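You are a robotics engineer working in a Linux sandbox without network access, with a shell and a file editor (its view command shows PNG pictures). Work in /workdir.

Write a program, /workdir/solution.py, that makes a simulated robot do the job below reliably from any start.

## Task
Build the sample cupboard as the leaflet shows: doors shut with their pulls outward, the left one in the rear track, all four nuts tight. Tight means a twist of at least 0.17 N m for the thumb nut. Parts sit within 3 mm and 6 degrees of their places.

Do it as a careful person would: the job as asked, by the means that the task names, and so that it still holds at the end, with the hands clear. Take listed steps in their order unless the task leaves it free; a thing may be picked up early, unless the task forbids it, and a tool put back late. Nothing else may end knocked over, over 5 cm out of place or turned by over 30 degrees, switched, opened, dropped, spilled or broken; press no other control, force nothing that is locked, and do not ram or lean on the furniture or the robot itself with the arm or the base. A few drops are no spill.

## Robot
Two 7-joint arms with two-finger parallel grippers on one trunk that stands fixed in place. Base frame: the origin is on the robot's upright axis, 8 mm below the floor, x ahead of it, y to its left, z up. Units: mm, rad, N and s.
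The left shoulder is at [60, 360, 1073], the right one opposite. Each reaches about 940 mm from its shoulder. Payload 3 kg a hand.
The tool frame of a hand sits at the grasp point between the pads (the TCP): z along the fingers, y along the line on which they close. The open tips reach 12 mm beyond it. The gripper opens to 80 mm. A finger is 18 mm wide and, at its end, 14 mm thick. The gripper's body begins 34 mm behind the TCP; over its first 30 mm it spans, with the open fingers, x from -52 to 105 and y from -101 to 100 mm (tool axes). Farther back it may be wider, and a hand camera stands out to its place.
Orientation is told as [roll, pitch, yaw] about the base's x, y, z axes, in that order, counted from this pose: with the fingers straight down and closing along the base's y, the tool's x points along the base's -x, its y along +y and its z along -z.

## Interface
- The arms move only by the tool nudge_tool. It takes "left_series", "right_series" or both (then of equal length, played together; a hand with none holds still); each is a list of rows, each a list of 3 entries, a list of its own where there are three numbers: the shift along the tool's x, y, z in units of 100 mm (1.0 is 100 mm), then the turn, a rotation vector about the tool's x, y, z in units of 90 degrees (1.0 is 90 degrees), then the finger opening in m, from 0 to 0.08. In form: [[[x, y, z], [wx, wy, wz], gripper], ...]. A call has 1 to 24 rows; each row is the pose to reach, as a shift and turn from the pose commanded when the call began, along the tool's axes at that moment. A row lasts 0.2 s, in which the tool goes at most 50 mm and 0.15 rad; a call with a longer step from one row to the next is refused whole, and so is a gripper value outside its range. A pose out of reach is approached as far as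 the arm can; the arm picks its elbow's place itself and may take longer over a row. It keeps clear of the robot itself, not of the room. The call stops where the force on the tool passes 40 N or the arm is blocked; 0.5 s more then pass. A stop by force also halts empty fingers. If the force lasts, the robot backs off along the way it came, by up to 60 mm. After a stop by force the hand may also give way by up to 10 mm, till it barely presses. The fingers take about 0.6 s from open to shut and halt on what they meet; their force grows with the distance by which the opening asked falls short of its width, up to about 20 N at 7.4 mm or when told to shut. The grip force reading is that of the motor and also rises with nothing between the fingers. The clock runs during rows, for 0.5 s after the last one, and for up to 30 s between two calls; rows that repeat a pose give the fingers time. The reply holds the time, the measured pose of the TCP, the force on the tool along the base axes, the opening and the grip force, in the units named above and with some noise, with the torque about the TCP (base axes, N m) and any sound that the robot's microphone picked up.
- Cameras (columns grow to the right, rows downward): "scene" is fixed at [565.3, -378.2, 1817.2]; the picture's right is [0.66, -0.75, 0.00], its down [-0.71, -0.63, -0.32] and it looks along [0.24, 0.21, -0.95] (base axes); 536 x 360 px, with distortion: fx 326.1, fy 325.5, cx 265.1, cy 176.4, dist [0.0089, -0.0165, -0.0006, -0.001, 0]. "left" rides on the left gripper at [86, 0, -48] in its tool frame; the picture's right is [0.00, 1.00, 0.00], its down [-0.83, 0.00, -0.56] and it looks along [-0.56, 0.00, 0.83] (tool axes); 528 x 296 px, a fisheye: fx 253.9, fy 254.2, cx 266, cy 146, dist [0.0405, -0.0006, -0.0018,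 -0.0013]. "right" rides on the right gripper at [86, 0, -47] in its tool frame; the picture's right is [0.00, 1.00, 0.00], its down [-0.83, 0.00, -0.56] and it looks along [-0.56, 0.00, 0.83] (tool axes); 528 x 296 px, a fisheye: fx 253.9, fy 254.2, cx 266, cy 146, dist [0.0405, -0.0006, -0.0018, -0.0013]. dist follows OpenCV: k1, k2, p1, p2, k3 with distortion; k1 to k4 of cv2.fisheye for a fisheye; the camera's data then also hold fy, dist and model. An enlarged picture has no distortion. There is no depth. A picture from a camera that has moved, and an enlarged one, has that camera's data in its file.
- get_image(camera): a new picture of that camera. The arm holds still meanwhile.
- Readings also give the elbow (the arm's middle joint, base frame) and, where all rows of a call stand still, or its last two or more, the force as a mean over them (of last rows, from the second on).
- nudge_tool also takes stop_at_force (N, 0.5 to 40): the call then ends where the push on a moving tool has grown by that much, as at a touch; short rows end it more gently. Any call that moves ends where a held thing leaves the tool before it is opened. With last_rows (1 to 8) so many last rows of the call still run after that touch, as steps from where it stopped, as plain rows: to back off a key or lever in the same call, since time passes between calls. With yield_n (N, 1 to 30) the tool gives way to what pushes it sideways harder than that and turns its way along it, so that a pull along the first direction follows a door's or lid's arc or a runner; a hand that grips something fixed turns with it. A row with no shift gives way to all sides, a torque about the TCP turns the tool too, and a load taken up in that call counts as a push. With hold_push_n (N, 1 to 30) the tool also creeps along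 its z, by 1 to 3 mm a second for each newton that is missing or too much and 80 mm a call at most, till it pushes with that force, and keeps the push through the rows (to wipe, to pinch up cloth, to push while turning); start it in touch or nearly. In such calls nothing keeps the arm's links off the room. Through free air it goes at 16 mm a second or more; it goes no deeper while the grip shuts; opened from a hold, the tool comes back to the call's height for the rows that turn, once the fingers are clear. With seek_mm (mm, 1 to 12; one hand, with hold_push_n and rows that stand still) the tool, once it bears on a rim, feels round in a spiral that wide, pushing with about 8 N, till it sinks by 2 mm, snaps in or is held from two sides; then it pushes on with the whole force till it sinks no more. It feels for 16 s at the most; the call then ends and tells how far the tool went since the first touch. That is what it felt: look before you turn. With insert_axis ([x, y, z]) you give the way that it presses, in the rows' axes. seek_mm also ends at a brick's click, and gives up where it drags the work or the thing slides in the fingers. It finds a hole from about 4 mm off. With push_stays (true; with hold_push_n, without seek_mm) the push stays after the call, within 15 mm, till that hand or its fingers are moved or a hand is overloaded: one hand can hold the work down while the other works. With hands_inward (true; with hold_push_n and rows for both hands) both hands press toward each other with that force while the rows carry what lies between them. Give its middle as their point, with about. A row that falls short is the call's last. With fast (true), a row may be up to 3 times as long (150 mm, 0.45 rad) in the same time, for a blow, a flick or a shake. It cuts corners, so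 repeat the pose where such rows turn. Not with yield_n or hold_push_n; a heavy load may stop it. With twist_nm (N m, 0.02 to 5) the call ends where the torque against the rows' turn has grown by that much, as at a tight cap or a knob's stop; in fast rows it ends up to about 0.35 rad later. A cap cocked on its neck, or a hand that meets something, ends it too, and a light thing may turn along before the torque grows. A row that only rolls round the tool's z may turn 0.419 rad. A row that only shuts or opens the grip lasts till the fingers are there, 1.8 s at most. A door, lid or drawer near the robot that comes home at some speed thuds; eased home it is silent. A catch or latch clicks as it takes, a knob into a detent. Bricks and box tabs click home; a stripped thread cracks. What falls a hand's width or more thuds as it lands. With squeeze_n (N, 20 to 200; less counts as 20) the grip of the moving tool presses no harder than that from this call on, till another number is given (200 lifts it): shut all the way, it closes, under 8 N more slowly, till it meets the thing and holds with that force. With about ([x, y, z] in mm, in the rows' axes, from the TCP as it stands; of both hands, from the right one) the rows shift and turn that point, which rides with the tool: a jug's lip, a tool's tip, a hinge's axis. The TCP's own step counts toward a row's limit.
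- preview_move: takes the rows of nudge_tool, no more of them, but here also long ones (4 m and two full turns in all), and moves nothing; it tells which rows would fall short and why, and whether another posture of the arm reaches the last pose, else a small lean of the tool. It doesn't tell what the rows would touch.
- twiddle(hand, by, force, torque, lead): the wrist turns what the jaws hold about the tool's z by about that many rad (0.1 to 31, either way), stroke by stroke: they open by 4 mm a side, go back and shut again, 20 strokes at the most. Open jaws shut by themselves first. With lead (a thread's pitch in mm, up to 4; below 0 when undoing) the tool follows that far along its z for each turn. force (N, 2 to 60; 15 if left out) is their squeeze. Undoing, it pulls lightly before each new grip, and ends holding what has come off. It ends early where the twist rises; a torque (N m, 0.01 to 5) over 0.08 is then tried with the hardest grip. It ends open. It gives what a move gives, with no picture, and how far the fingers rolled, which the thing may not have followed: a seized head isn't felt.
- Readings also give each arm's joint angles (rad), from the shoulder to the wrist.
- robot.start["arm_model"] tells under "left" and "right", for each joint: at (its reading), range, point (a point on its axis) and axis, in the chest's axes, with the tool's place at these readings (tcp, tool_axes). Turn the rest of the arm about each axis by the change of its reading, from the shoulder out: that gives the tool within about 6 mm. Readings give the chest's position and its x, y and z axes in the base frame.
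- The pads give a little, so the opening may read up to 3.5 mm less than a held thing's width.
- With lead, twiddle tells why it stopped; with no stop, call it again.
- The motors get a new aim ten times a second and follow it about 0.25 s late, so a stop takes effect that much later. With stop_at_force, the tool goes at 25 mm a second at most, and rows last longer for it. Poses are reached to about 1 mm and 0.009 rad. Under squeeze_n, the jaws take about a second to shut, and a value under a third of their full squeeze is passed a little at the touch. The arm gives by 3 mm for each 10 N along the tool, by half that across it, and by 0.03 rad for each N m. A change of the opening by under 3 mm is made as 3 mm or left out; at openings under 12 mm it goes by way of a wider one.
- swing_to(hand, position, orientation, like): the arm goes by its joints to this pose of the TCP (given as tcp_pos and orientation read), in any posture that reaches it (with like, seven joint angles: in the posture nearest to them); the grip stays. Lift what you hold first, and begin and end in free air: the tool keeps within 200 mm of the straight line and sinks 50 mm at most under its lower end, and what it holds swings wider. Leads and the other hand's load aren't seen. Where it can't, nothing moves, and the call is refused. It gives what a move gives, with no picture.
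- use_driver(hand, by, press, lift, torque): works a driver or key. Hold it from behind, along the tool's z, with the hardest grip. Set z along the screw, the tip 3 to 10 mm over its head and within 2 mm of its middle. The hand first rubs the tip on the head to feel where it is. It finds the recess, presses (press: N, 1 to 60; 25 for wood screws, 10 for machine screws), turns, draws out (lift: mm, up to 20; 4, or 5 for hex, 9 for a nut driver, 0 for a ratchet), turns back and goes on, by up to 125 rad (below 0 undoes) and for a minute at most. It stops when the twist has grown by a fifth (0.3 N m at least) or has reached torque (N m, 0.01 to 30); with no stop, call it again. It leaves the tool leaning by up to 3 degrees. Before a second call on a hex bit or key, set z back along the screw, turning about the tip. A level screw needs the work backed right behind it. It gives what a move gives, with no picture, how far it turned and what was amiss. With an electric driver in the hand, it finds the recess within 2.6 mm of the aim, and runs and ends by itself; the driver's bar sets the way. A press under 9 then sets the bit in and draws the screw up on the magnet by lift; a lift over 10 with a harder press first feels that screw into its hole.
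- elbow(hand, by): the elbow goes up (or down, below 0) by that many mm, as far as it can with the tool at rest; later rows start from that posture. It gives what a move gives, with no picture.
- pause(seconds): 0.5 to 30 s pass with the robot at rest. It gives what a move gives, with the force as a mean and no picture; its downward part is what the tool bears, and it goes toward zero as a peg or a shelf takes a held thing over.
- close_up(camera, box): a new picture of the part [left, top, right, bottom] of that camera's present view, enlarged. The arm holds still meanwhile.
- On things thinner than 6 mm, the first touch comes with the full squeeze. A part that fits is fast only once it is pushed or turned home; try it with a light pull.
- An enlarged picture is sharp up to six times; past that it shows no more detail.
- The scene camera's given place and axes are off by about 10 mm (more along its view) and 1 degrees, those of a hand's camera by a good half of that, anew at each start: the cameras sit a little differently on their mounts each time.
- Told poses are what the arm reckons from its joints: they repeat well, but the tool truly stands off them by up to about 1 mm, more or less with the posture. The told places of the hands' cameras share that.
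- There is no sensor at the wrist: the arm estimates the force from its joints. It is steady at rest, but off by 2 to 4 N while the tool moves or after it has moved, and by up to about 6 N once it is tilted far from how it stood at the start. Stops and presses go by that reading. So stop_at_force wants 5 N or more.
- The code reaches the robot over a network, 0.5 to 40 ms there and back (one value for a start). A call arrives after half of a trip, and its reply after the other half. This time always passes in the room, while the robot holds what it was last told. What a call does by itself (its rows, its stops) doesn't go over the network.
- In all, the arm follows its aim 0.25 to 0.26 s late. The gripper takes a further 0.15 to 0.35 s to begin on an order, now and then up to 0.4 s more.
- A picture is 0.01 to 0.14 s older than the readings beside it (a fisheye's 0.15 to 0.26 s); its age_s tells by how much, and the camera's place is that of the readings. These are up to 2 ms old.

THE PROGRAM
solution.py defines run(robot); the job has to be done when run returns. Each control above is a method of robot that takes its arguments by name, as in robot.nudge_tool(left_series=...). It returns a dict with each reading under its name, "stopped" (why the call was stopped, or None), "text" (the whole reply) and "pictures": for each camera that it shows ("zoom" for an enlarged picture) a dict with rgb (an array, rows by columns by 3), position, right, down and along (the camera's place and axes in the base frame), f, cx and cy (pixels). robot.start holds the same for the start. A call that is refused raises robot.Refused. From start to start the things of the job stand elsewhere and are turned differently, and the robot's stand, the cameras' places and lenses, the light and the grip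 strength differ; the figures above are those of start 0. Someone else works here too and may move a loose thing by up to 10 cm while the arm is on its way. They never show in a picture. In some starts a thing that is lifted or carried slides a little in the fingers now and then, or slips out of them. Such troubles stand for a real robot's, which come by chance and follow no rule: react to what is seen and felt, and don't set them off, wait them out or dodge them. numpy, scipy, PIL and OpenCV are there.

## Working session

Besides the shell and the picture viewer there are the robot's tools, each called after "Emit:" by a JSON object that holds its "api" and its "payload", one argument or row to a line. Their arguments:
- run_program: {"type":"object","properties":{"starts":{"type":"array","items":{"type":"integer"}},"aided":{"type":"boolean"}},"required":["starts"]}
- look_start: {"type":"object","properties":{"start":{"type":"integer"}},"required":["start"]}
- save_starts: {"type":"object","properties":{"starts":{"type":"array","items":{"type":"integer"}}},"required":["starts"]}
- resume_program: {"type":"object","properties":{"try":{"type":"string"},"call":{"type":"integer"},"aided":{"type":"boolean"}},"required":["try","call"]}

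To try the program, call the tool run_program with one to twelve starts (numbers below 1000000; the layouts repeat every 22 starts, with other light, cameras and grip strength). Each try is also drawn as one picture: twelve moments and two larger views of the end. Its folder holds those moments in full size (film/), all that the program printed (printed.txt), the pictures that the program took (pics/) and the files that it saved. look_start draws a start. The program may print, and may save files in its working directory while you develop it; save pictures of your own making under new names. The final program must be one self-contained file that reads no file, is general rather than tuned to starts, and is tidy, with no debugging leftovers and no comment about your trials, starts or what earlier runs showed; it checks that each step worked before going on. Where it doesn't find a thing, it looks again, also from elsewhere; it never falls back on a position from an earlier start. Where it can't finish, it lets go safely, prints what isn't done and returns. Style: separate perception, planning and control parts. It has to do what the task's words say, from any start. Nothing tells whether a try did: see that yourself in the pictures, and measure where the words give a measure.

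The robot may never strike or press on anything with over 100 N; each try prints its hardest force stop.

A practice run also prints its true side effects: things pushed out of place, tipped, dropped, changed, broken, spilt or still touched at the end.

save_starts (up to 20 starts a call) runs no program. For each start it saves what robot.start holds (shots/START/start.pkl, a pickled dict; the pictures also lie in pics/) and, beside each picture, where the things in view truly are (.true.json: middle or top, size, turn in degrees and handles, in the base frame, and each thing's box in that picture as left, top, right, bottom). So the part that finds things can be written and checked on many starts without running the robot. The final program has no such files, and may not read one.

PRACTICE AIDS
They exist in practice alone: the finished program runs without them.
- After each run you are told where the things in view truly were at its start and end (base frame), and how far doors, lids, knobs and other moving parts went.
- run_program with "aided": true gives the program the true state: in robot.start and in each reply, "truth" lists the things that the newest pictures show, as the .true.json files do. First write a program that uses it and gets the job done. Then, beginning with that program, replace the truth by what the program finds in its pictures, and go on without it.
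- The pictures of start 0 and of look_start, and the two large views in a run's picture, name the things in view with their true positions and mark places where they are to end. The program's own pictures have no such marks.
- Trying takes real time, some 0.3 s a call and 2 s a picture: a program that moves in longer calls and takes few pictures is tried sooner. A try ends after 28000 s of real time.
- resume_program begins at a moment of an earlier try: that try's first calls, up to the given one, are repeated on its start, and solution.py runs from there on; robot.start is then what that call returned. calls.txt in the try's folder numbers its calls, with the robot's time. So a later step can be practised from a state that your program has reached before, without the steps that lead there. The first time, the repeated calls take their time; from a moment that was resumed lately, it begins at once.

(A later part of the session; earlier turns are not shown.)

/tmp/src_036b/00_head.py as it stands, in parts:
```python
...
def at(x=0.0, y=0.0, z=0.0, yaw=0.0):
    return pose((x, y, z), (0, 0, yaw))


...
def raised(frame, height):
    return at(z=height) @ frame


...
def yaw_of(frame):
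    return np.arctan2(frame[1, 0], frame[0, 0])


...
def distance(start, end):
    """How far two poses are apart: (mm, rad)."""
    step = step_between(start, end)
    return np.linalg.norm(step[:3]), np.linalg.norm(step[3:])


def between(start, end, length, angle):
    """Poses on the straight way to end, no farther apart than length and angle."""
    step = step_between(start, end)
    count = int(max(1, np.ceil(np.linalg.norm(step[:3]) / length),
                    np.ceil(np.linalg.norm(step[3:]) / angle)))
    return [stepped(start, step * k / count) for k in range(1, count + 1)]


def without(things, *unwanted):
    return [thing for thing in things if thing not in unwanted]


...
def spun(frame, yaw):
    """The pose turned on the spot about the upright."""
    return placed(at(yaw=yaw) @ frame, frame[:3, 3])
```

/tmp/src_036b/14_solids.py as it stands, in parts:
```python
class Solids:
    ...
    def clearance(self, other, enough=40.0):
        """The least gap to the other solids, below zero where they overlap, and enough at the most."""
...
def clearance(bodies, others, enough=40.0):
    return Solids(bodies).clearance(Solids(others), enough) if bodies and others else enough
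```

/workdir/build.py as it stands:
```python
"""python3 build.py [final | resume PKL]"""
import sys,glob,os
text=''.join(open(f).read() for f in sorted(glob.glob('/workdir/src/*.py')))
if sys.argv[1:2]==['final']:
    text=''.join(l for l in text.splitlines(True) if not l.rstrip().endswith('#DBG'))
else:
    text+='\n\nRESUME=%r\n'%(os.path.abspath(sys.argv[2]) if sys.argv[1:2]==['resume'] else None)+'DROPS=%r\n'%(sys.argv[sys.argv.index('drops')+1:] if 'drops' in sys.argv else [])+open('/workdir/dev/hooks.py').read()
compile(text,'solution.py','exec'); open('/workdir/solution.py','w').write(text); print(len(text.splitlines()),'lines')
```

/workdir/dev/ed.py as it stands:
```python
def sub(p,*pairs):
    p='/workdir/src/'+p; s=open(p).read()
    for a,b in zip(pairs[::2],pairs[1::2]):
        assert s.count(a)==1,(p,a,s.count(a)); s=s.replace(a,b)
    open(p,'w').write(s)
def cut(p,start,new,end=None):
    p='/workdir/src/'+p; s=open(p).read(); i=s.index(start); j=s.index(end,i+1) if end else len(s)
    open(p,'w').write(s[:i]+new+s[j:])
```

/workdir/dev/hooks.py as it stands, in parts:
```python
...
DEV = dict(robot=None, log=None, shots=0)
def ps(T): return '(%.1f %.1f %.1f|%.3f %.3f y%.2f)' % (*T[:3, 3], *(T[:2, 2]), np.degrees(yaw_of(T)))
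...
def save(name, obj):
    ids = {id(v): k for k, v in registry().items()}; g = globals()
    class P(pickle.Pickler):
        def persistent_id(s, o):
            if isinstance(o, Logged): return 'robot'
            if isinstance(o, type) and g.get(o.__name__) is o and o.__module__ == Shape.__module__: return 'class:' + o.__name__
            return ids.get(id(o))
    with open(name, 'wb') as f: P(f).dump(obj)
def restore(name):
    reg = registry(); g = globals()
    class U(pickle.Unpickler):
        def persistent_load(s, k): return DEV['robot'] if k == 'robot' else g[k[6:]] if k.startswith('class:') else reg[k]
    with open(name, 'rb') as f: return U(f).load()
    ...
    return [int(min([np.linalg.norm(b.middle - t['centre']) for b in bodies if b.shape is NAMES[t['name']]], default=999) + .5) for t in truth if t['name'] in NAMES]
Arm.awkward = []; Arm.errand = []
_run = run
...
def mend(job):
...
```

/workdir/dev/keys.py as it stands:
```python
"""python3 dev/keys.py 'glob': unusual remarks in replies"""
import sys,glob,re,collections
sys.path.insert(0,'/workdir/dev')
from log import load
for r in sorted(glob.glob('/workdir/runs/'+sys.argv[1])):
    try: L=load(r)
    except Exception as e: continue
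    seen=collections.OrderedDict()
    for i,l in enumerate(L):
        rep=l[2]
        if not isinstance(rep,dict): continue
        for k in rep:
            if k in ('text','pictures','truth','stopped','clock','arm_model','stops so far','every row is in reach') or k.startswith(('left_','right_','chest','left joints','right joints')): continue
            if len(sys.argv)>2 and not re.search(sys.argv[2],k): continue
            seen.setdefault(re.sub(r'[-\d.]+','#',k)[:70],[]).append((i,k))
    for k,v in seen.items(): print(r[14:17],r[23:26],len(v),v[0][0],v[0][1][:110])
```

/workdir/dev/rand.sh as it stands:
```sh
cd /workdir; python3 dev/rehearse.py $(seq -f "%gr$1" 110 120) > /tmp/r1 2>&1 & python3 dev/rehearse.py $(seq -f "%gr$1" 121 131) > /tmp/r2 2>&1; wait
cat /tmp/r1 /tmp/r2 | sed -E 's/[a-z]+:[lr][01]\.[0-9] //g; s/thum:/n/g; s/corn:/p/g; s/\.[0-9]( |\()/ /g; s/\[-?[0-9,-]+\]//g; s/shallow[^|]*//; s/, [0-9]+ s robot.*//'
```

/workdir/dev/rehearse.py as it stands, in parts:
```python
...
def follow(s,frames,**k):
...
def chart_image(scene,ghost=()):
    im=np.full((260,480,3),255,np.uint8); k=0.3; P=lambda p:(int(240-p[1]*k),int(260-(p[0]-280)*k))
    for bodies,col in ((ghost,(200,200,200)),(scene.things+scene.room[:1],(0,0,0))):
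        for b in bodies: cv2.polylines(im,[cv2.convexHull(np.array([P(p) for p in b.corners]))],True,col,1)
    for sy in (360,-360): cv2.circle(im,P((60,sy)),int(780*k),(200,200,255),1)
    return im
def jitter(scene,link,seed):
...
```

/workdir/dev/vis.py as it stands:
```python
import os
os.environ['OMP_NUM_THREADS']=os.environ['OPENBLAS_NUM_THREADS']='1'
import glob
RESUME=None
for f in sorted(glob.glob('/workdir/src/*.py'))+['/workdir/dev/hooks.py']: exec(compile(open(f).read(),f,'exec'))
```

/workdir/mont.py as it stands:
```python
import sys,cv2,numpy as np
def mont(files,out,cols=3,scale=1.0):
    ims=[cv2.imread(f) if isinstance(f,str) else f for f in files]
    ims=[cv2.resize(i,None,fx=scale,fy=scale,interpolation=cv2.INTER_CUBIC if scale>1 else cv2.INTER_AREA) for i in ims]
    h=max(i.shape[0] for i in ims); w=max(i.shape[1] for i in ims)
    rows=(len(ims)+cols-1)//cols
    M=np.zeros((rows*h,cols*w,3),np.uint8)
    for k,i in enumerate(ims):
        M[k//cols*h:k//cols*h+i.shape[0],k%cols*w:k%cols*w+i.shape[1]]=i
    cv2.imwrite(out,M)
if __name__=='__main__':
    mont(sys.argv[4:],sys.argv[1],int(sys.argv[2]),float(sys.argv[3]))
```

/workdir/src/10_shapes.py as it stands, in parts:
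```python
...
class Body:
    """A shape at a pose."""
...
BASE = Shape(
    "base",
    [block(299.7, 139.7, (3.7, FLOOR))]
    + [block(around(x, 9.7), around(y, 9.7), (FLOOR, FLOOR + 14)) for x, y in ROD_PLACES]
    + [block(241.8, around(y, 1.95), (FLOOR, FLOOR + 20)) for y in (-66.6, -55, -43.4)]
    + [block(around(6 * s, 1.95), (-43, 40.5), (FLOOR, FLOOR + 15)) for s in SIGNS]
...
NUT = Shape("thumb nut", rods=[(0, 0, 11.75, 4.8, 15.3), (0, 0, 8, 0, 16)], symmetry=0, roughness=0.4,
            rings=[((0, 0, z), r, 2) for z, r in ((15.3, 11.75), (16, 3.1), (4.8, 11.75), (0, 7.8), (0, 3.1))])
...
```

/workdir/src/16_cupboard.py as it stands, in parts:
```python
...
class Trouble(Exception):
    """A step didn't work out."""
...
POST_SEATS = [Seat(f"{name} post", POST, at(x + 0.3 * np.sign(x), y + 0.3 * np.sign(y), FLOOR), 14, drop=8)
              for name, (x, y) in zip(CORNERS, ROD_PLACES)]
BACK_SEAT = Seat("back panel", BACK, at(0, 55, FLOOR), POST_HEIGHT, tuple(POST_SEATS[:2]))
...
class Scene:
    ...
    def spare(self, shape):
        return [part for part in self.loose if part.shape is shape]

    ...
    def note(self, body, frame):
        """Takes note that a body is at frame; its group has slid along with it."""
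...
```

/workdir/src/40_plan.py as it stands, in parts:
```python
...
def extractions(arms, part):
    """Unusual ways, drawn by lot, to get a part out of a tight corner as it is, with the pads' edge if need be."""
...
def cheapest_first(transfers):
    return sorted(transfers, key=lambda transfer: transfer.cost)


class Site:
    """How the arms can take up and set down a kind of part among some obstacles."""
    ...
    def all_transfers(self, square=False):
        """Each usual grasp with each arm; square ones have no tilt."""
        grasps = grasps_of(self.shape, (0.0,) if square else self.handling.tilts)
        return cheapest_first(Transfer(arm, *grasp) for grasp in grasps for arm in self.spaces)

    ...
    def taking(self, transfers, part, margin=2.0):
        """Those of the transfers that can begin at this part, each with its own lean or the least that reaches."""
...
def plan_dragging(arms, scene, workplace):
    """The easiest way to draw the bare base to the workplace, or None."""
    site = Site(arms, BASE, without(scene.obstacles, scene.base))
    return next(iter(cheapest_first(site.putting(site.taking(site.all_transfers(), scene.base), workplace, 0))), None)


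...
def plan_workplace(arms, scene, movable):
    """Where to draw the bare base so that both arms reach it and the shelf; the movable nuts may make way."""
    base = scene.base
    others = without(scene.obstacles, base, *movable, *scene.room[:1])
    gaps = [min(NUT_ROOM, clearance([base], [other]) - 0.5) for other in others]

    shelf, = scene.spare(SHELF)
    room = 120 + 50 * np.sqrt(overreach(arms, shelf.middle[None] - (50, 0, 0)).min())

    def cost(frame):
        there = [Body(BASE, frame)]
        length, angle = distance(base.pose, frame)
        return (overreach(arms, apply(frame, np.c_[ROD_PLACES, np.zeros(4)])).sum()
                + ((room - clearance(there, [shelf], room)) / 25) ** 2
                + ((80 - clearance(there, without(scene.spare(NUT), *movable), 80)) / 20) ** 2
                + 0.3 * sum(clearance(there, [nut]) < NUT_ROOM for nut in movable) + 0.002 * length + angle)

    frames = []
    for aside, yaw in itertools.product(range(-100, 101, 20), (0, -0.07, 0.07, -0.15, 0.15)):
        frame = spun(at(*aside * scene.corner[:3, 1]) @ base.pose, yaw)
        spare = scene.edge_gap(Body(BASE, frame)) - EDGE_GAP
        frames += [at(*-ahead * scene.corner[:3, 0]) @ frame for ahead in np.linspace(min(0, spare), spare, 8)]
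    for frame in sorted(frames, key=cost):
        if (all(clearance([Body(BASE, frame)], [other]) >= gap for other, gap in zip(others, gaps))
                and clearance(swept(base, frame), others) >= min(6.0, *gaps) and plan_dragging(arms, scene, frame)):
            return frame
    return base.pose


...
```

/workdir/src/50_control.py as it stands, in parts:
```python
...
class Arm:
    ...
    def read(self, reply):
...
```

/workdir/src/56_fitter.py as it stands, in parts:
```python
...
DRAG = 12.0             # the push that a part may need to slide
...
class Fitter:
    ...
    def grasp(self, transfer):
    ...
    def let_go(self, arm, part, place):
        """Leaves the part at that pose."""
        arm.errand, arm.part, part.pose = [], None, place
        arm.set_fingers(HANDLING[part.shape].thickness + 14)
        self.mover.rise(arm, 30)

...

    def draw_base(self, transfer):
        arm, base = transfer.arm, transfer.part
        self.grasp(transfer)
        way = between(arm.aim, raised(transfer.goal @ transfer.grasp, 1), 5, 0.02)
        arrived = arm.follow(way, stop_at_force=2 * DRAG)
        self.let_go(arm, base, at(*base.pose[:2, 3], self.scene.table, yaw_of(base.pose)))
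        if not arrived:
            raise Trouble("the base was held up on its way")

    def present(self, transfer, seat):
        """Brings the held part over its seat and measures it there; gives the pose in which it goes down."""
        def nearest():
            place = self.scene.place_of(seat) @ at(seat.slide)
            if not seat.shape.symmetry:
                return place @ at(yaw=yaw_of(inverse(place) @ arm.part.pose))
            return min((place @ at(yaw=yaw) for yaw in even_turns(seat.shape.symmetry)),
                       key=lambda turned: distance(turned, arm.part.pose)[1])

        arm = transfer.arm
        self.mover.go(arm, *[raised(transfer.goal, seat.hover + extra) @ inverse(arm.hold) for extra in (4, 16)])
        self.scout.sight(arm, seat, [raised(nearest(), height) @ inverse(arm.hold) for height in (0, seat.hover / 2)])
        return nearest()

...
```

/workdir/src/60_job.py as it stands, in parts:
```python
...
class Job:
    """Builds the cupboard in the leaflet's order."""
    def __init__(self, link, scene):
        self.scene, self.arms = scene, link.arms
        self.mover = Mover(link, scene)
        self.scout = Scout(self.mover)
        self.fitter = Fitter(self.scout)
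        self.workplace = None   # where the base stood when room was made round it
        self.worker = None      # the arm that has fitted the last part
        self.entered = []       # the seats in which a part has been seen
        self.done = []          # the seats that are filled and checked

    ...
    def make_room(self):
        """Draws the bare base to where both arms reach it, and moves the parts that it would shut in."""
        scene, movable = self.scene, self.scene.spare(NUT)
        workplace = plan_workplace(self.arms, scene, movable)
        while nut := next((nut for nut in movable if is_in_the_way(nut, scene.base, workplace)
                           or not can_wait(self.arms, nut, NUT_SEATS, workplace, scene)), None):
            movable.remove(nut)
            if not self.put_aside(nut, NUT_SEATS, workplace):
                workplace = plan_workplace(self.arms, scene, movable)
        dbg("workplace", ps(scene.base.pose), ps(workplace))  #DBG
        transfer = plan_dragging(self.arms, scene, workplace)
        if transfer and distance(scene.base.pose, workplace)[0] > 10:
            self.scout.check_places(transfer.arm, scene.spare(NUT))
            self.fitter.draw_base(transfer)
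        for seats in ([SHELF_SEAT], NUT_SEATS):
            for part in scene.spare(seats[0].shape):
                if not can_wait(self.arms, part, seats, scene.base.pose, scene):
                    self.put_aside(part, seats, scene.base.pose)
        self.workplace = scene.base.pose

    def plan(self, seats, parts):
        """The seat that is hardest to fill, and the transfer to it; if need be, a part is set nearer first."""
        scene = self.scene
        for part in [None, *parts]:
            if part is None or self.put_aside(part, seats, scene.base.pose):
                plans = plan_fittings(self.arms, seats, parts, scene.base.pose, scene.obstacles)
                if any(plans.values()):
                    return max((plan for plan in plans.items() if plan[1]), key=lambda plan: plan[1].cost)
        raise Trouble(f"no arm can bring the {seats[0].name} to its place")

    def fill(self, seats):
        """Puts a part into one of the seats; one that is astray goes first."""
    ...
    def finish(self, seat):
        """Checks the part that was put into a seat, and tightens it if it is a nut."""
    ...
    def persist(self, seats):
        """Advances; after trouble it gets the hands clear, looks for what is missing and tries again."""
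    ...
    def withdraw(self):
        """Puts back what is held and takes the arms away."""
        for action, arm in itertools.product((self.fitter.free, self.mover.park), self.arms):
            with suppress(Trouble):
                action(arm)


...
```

```bash
cd /workdir && cat > /tmp/t.py <<'EOF'
import sys; sys.argv=sys.argv[:1]
exec(open('/workdir/dev/rehearse.py').read())
sc,link=restore('/tmp/S111.pkl'); job=Job(link,sc); mend(job); jitter(sc,link,1111); t=time.time()
DEV['loud']=True
_pp=plan_parking
def plan_parking(arms,part,seats,wp,scene):
    T=_pp(arms,part,seats,wp,scene)
    if not T:
        print('FAIL',ps(part.pose),ps(wp),ps(scene.base.pose),[(b.shape.name,round(clearance([part],[b],99))) for b in scene.obstacles if clearance([part],[b],99)<70])
        now=Site(arms,NUT,without(scene.obstacles,part)); st=cheapest_first(now.taking(now.all_transfers(),part)); print('now',len(st),[(s.arm.side[0],round(s.cost,1)) for s in st[:5]])
        ex=cheapest_first(itertools.islice(now.taking(cheapest_first(extractions(arms,part)),part,1.0),150)); print(len(ex),[(s.arm.side[0],round(s.cost,1)) for s in ex[:5]])
        cv2.imwrite('/tmp/m.png',cv2.resize(chart_image(scene,[Body(BASE,wp)]),None,fx=2,fy=2)); save('/tmp/N111.pkl',dict(job=job,part=part,wp=wp)); raise SystemExit
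    return T
DEV['loud']=False
job.make_room()
EOF
python3 /tmp/t.py
```

```text
FAIL (566.0 -204.3 737.4|0.000 0.000 y-1.86) (585.9 -17.6 737.4|0.000 0.000 y-93.21) (687.8 -40.9 737.4|0.000 0.000 y-89.20) [('base', 43), ('corner post', 32), ('corner post', 51), ('thumb nut', -16), ('stand', 20), ('table', 1)]
now 0 []
0 []
```

View /tmp/m.png

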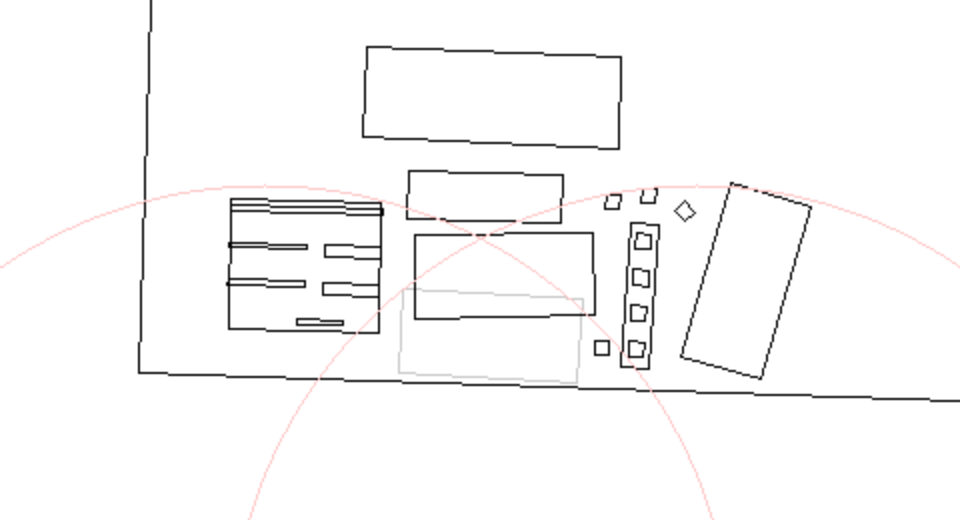

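```bash
cd /workdir && cat > /tmp/e.py <<'EOF'
exec(open('/workdir/dev/ed.py').read())
cut('56_fitter.py','    def draw_base(','''    def draw_base(self, transfer):
        """Slides the base over the table, with whatever stands on it."""
        arm, base = transfer.arm, transfer.part
        self.grasp(transfer)
        arm.part = None
        way = between(arm.aim, raised(transfer.goal @ transfer.grasp, 1), 5, 0.02)
        arrived = arm.follow(way, stop_at_force=2 * DRAG)
        there = arm.tool @ arm.hold
        self.scene.note(base, at(*there[:2, 3], self.scene.table, yaw_of(there)))
        self.let_go(arm, base, base.pose)
        if not arrived:
            raise Trouble("the base was held up on its way")

''','    def present(')
sub('40_plan.py','''to draw the bare base to the workplace, or None."""
    site = Site(arms, BASE, without(scene.obstacles, scene.base))''','''to draw the base to the workplace, or None."""
    site = Site(arms, BASE, without(scene.obstacles, *scene.cupboard))''',
"Where to draw the bare base so","Where to draw the base so",
"    others = without(scene.obstacles, base, *movable, *scene.room[:1])","    others = without(scene.obstacles, *scene.cupboard, *movable, scene.room[0])")
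sub('60_job.py',"        self.worker = None      #","        self.cramped = False    # whether a nut was shut in then\n        self.worker = None      #",
"Draws the bare base to where","Draws the base to where",
"        scene, movable = self.scene, self.scene.spare(NUT)\n","        scene, movable, cramped = self.scene, self.scene.spare(NUT), False\n",
'''                workplace = plan_workplace(self.arms, scene, movable)
        dbg''','''                workplace, cramped = plan_workplace(self.arms, scene, movable), not scene.fitted
        dbg''',
'''        self.workplace = scene.base.pose
''','''        self.workplace, self.cramped = scene.base.pose, cramped

    def lacks_room(self):
        """Room is made before the first post goes in and, if a nut was shut in, again once their stand is empty."""
        if self.scene.fitted:
            return self.cramped and len(self.scene.fitted) == len(self.done) == len(POST_SEATS)
        return self.workplace is None or distance(self.workplace, self.scene.base.pose)[0] > 20
''','''        scene = self.scene
        if not scene.fitted and (self.workplace is None or distance(self.workplace, scene.base.pose)[0] > 20):
            self.make_room()
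        if len(scene.fitted) == len(self.done):
            self.fill(seats)
        self.finish(*without(scene.fitted, *self.done))
''','''        if self.lacks_room():
            self.make_room()
        if len(self.scene.fitted) == len(self.done):
            self.fill(seats)
        self.finish(*without(self.scene.fitted, *self.done))
''')
EOF
python3 /tmp/e.py; sed -i 's/^Arm.awkward = \[\]; /Job.cramped = False; Arm.awkward = []; /' dev/hooks.py; python3 build.py; python3 dev/rehearse.py 111r1 | cut -c1-600
```

```text
3095 lines
111r1 thum:r0.2 thum:r0.6 thum:r0.5 base:r0.1 [106s] corn:r1.4 corn:r0.4 corn:r0.3 corn:r0.2 thum:r1.1 base:l0.1 back:l0.0 side:l1.1 side:l0.6 divi:l0.8 shel:r1.6 door:l0.8 door:l0.3 [,97,404,252] top:r0.1 thum:r0.2 thum:r0.2 thum:r0.1 thum:r0.2 shallow th2 si8 do8 | 214 s cpu, 926 s robot sw 55 wall 130 stray 88
```

```bash
cd /workdir && ls runs/036_start206/job_* | sed -n 5p; cat > dev/special.py <<'EOF'
def special(job):
    sc = job.scene
    T = plan_dragging(job.arms, sc, spun(at(60, 10) @ sc.base.pose, 0.05)); job.fitter.draw_base(T)
    job.cramped = True
    job.persist([BACK_SEAT]); job.withdraw()
EOF
python3 build.py resume $(ls runs/036_start206/job_* | sed -n 5p)
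```

```text
runs/036_start206/job_0388.pkl
3095 lines
```

Emit:
{"api": "resume_program", "payload": {
  "try": "036_start206",
  "call": 388,
  "aided": true
}}

```text
start 206: the program ran to its end; ended at 730 s after 94 calls; force stops 0; side effects: none; picture: runs/038_start206/film.png
truly, at the start (base frame, mm): cupboard base middle [725.0, 74.0, 817.0], turned -86.0 degrees; corner post middle [653.0, -151.0, 809.0], turned -85.0 degrees; corner post middle [713.0, -146.0, 809.0], turned -85.0 degrees; corner post middle [772.0, -141.0, 809.0], turned -85.0 degrees; corner post middle [832.0, -135.0, 809.0], turned -85.0 degrees; back panel middle [860.0, 422.0, 806.0], turned -95.0 degrees; side panel middle [724.0, 353.0, 806.0], turned -95.0 degrees; sliding door middle [742.0, 494.0, 804.0], turned -95.0 degrees; side panel middle [786.0, 348.0, 806.0], turned -95.0 degrees; sliding door middle [804.0, 489.0, 804.0], turned -95.0 degrees; divider panel middle [672.0, 408.0, 775.0], turned -95.0 degrees; lipped shelf middle [857.0, 120.0, 744.0], turned -86.0 degrees; cupboard top middle [759.0, -263.0, 765.0], turned -177.0 degrees; thumb nut middle [596.0, 240.0, 740.0], turned -115.0 degrees; thumb nut middle [611.0, 133.0, 740.0], turned -79.0 degrees; thumb nut middle [556.0, 61.0, 740.0], turned 10.0 degrees
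truly, at the end (base frame, mm): cupboard base middle [601.0, 73.0, 817.0], turned -87.0 degrees; corner post middle [649.0, 210.0, 813.0], turned 2.0 degrees; corner post middle [663.0, -59.0, 813.0], turned -88.0 degrees; corner post middle [539.0, 205.0, 813.0], turned 1.0 degrees; corner post middle [553.0, -65.0, 813.0], turned -176.0 degrees; back panel middle [656.0, 76.0, 813.0], turned -87.0 degrees; side panel middle [718.0, 354.0, 806.0], turned -95.0 degrees; sliding door middle [736.0, 494.0, 804.0], turned -95.0 degrees; side panel middle [780.0, 348.0, 806.0], turned -95.0 degrees; sliding door middle [798.0, 489.0, 804.0], turned -95.0 degrees; divider panel middle [667.0, 408.0, 775.0], turned -95.0 degrees; lipped shelf middle [857.0, 120.0, 744.0], turned -86.0 degrees; cupboard top middle [759.0, -263.0, 765.0], turned -177.0 degrees; thumb nut middle [584.0, 527.0, 740.0], turned -66.0 degrees; thumb nut middle [566.0, 589.0, 740.0], turned 18.0 degrees; thumb nut middle [560.0, -215.0, 740.0], turned 14.0 degrees
```

```bash
cd /workdir && rm dev/special.py; W=150 dev/d $(basename runs/038*) | grep -v "rests\|candidate\|align" | head -50; python3 dev/keys.py '038*' 'lean|ram|touch|struck|heard'; python3 build.py; nohup bash dev/rand.sh 2 > /tmp/rand2.txt 2>&1 &
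```

```text
388 take base left 0.13 (0.0 0.0 32.0|0.000 0.000 y90.00) 0
394 measured base 0.9 [-0.25 0.04 0.24 0.19 0.99 -0.06]
398 gripped 14.8 [0.8 2. 2.5]
401 workplace (663.2 76.6 731.9|0.000 0.000 y-83.01) (598.9 73.2 731.9|0.000 0.000 y-87.02)
410 station left 120 1.8 23
412 measured thumb nut 0.82 [0.93 1.63 0.63 -0.09 0.03 0.]
413 measured thumb nut 0.73 [1.26 -1.38 0.57 0.31 0. 0.]
414 measured thumb nut 0.74 [-1.53 -1.31 0.69 0.04 -0.35 0.]
414 take base left 0.14 (0.0 0.0 32.0|0.000 0.000 y90.00) 0
425 measured base 0.88 [0.2 -1.71 0.07 0.67 0.95 10.64]
429 gripped 14.8 [1.6 -0.8 2.3]
432 == back panel
432 take back panel left 0.97 (0.0 -0.1 105.9|0.000 -0.040 y0.00) 0
436 measured back panel 0.94 [-1.37 1.79 -0.74 -2.57 2.75 11.48]
440 gripped 8.2 [-1.6 -0.1 1.5]
442 lifted 8.2 [0.9 -0.6 -0.9]
447 station right 45 1.6 8
452 station right 105 1.7 7
456 tracked 0.8 [0.99 2.56 1.36 -1.41 -1.19 -8.13]
456 adjusted 0.83 0.86 [-0.19 0.05 -0.17 0.16 -0.61 0.76]
456 held [0.57 0.61 1.48 1.97 1.3 -0.71]
456 facing False
464 enter [0 0] -6.0 [0. -1.1 1.3]
467 sunk 0.3 [0.7 0.4 4.] [0.11 0.39 0.06]
472 tracked 0.84 [-0.92 -0.62 -0.92 -2.09 0.59 0.85]
472 inspected 0.9 [-0.28 -0.48 0.3 -0.43 0.35 3.26]
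482 end
3095 lines
```

```bash
cd /workdir; cat /tmp/rand2.txt | cut -c1-200 | head -60; ls src; wc -l src/*.py; pgrep -af rehearse | head
```

```text
00_head.py
10_shapes.py
12_robot.py
14_solids.py
16_cupboard.py
20_vision.py
30_search.py
32_fallen.py
40_plan.py
50_control.py
52_mover.py
54_survey.py
56_fitter.py
60_job.py
   126 src/00_head.py
   252 src/10_shapes.py
    80 src/12_robot.py
    41 src/14_solids.py
   175 src/16_cupboard.py
   334 src/20_vision.py
   275 src/30_search.py
   213 src/32_fallen.py
   610 src/40_plan.py
   229 src/50_control.py
    51 src/52_mover.py
   207 src/54_survey.py
   224 src/56_fitter.py
   159 src/60_job.py
  2976 total
```

```bash
cd /workdir; python3 build.py; cat build.py | head -60; wc -l solution.py; cp -r src /tmp/src_039
```

```text
3095 lines
"""python3 build.py [final | resume PKL]"""
import sys,glob,os
text=''.join(open(f).read() for f in sorted(glob.glob('/workdir/src/*.py')))
if sys.argv[1:2]==['final']:
    text=''.join(l for l in text.splitlines(True) if not l.rstrip().endswith('#DBG'))
else:
    text+='\n\nRESUME=%r\n'%(os.path.abspath(sys.argv[2]) if sys.argv[1:2]==['resume'] else None)+'DROPS=%r\n'%(sys.argv[sys.argv.index('drops')+1:] if 'drops' in sys.argv else [])+open('/workdir/dev/hooks.py').read()
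compile(text,'solution.py','exec'); open('/workdir/solution.py','w').write(text); print(len(text.splitlines()),'lines')
3095 solution.py
```

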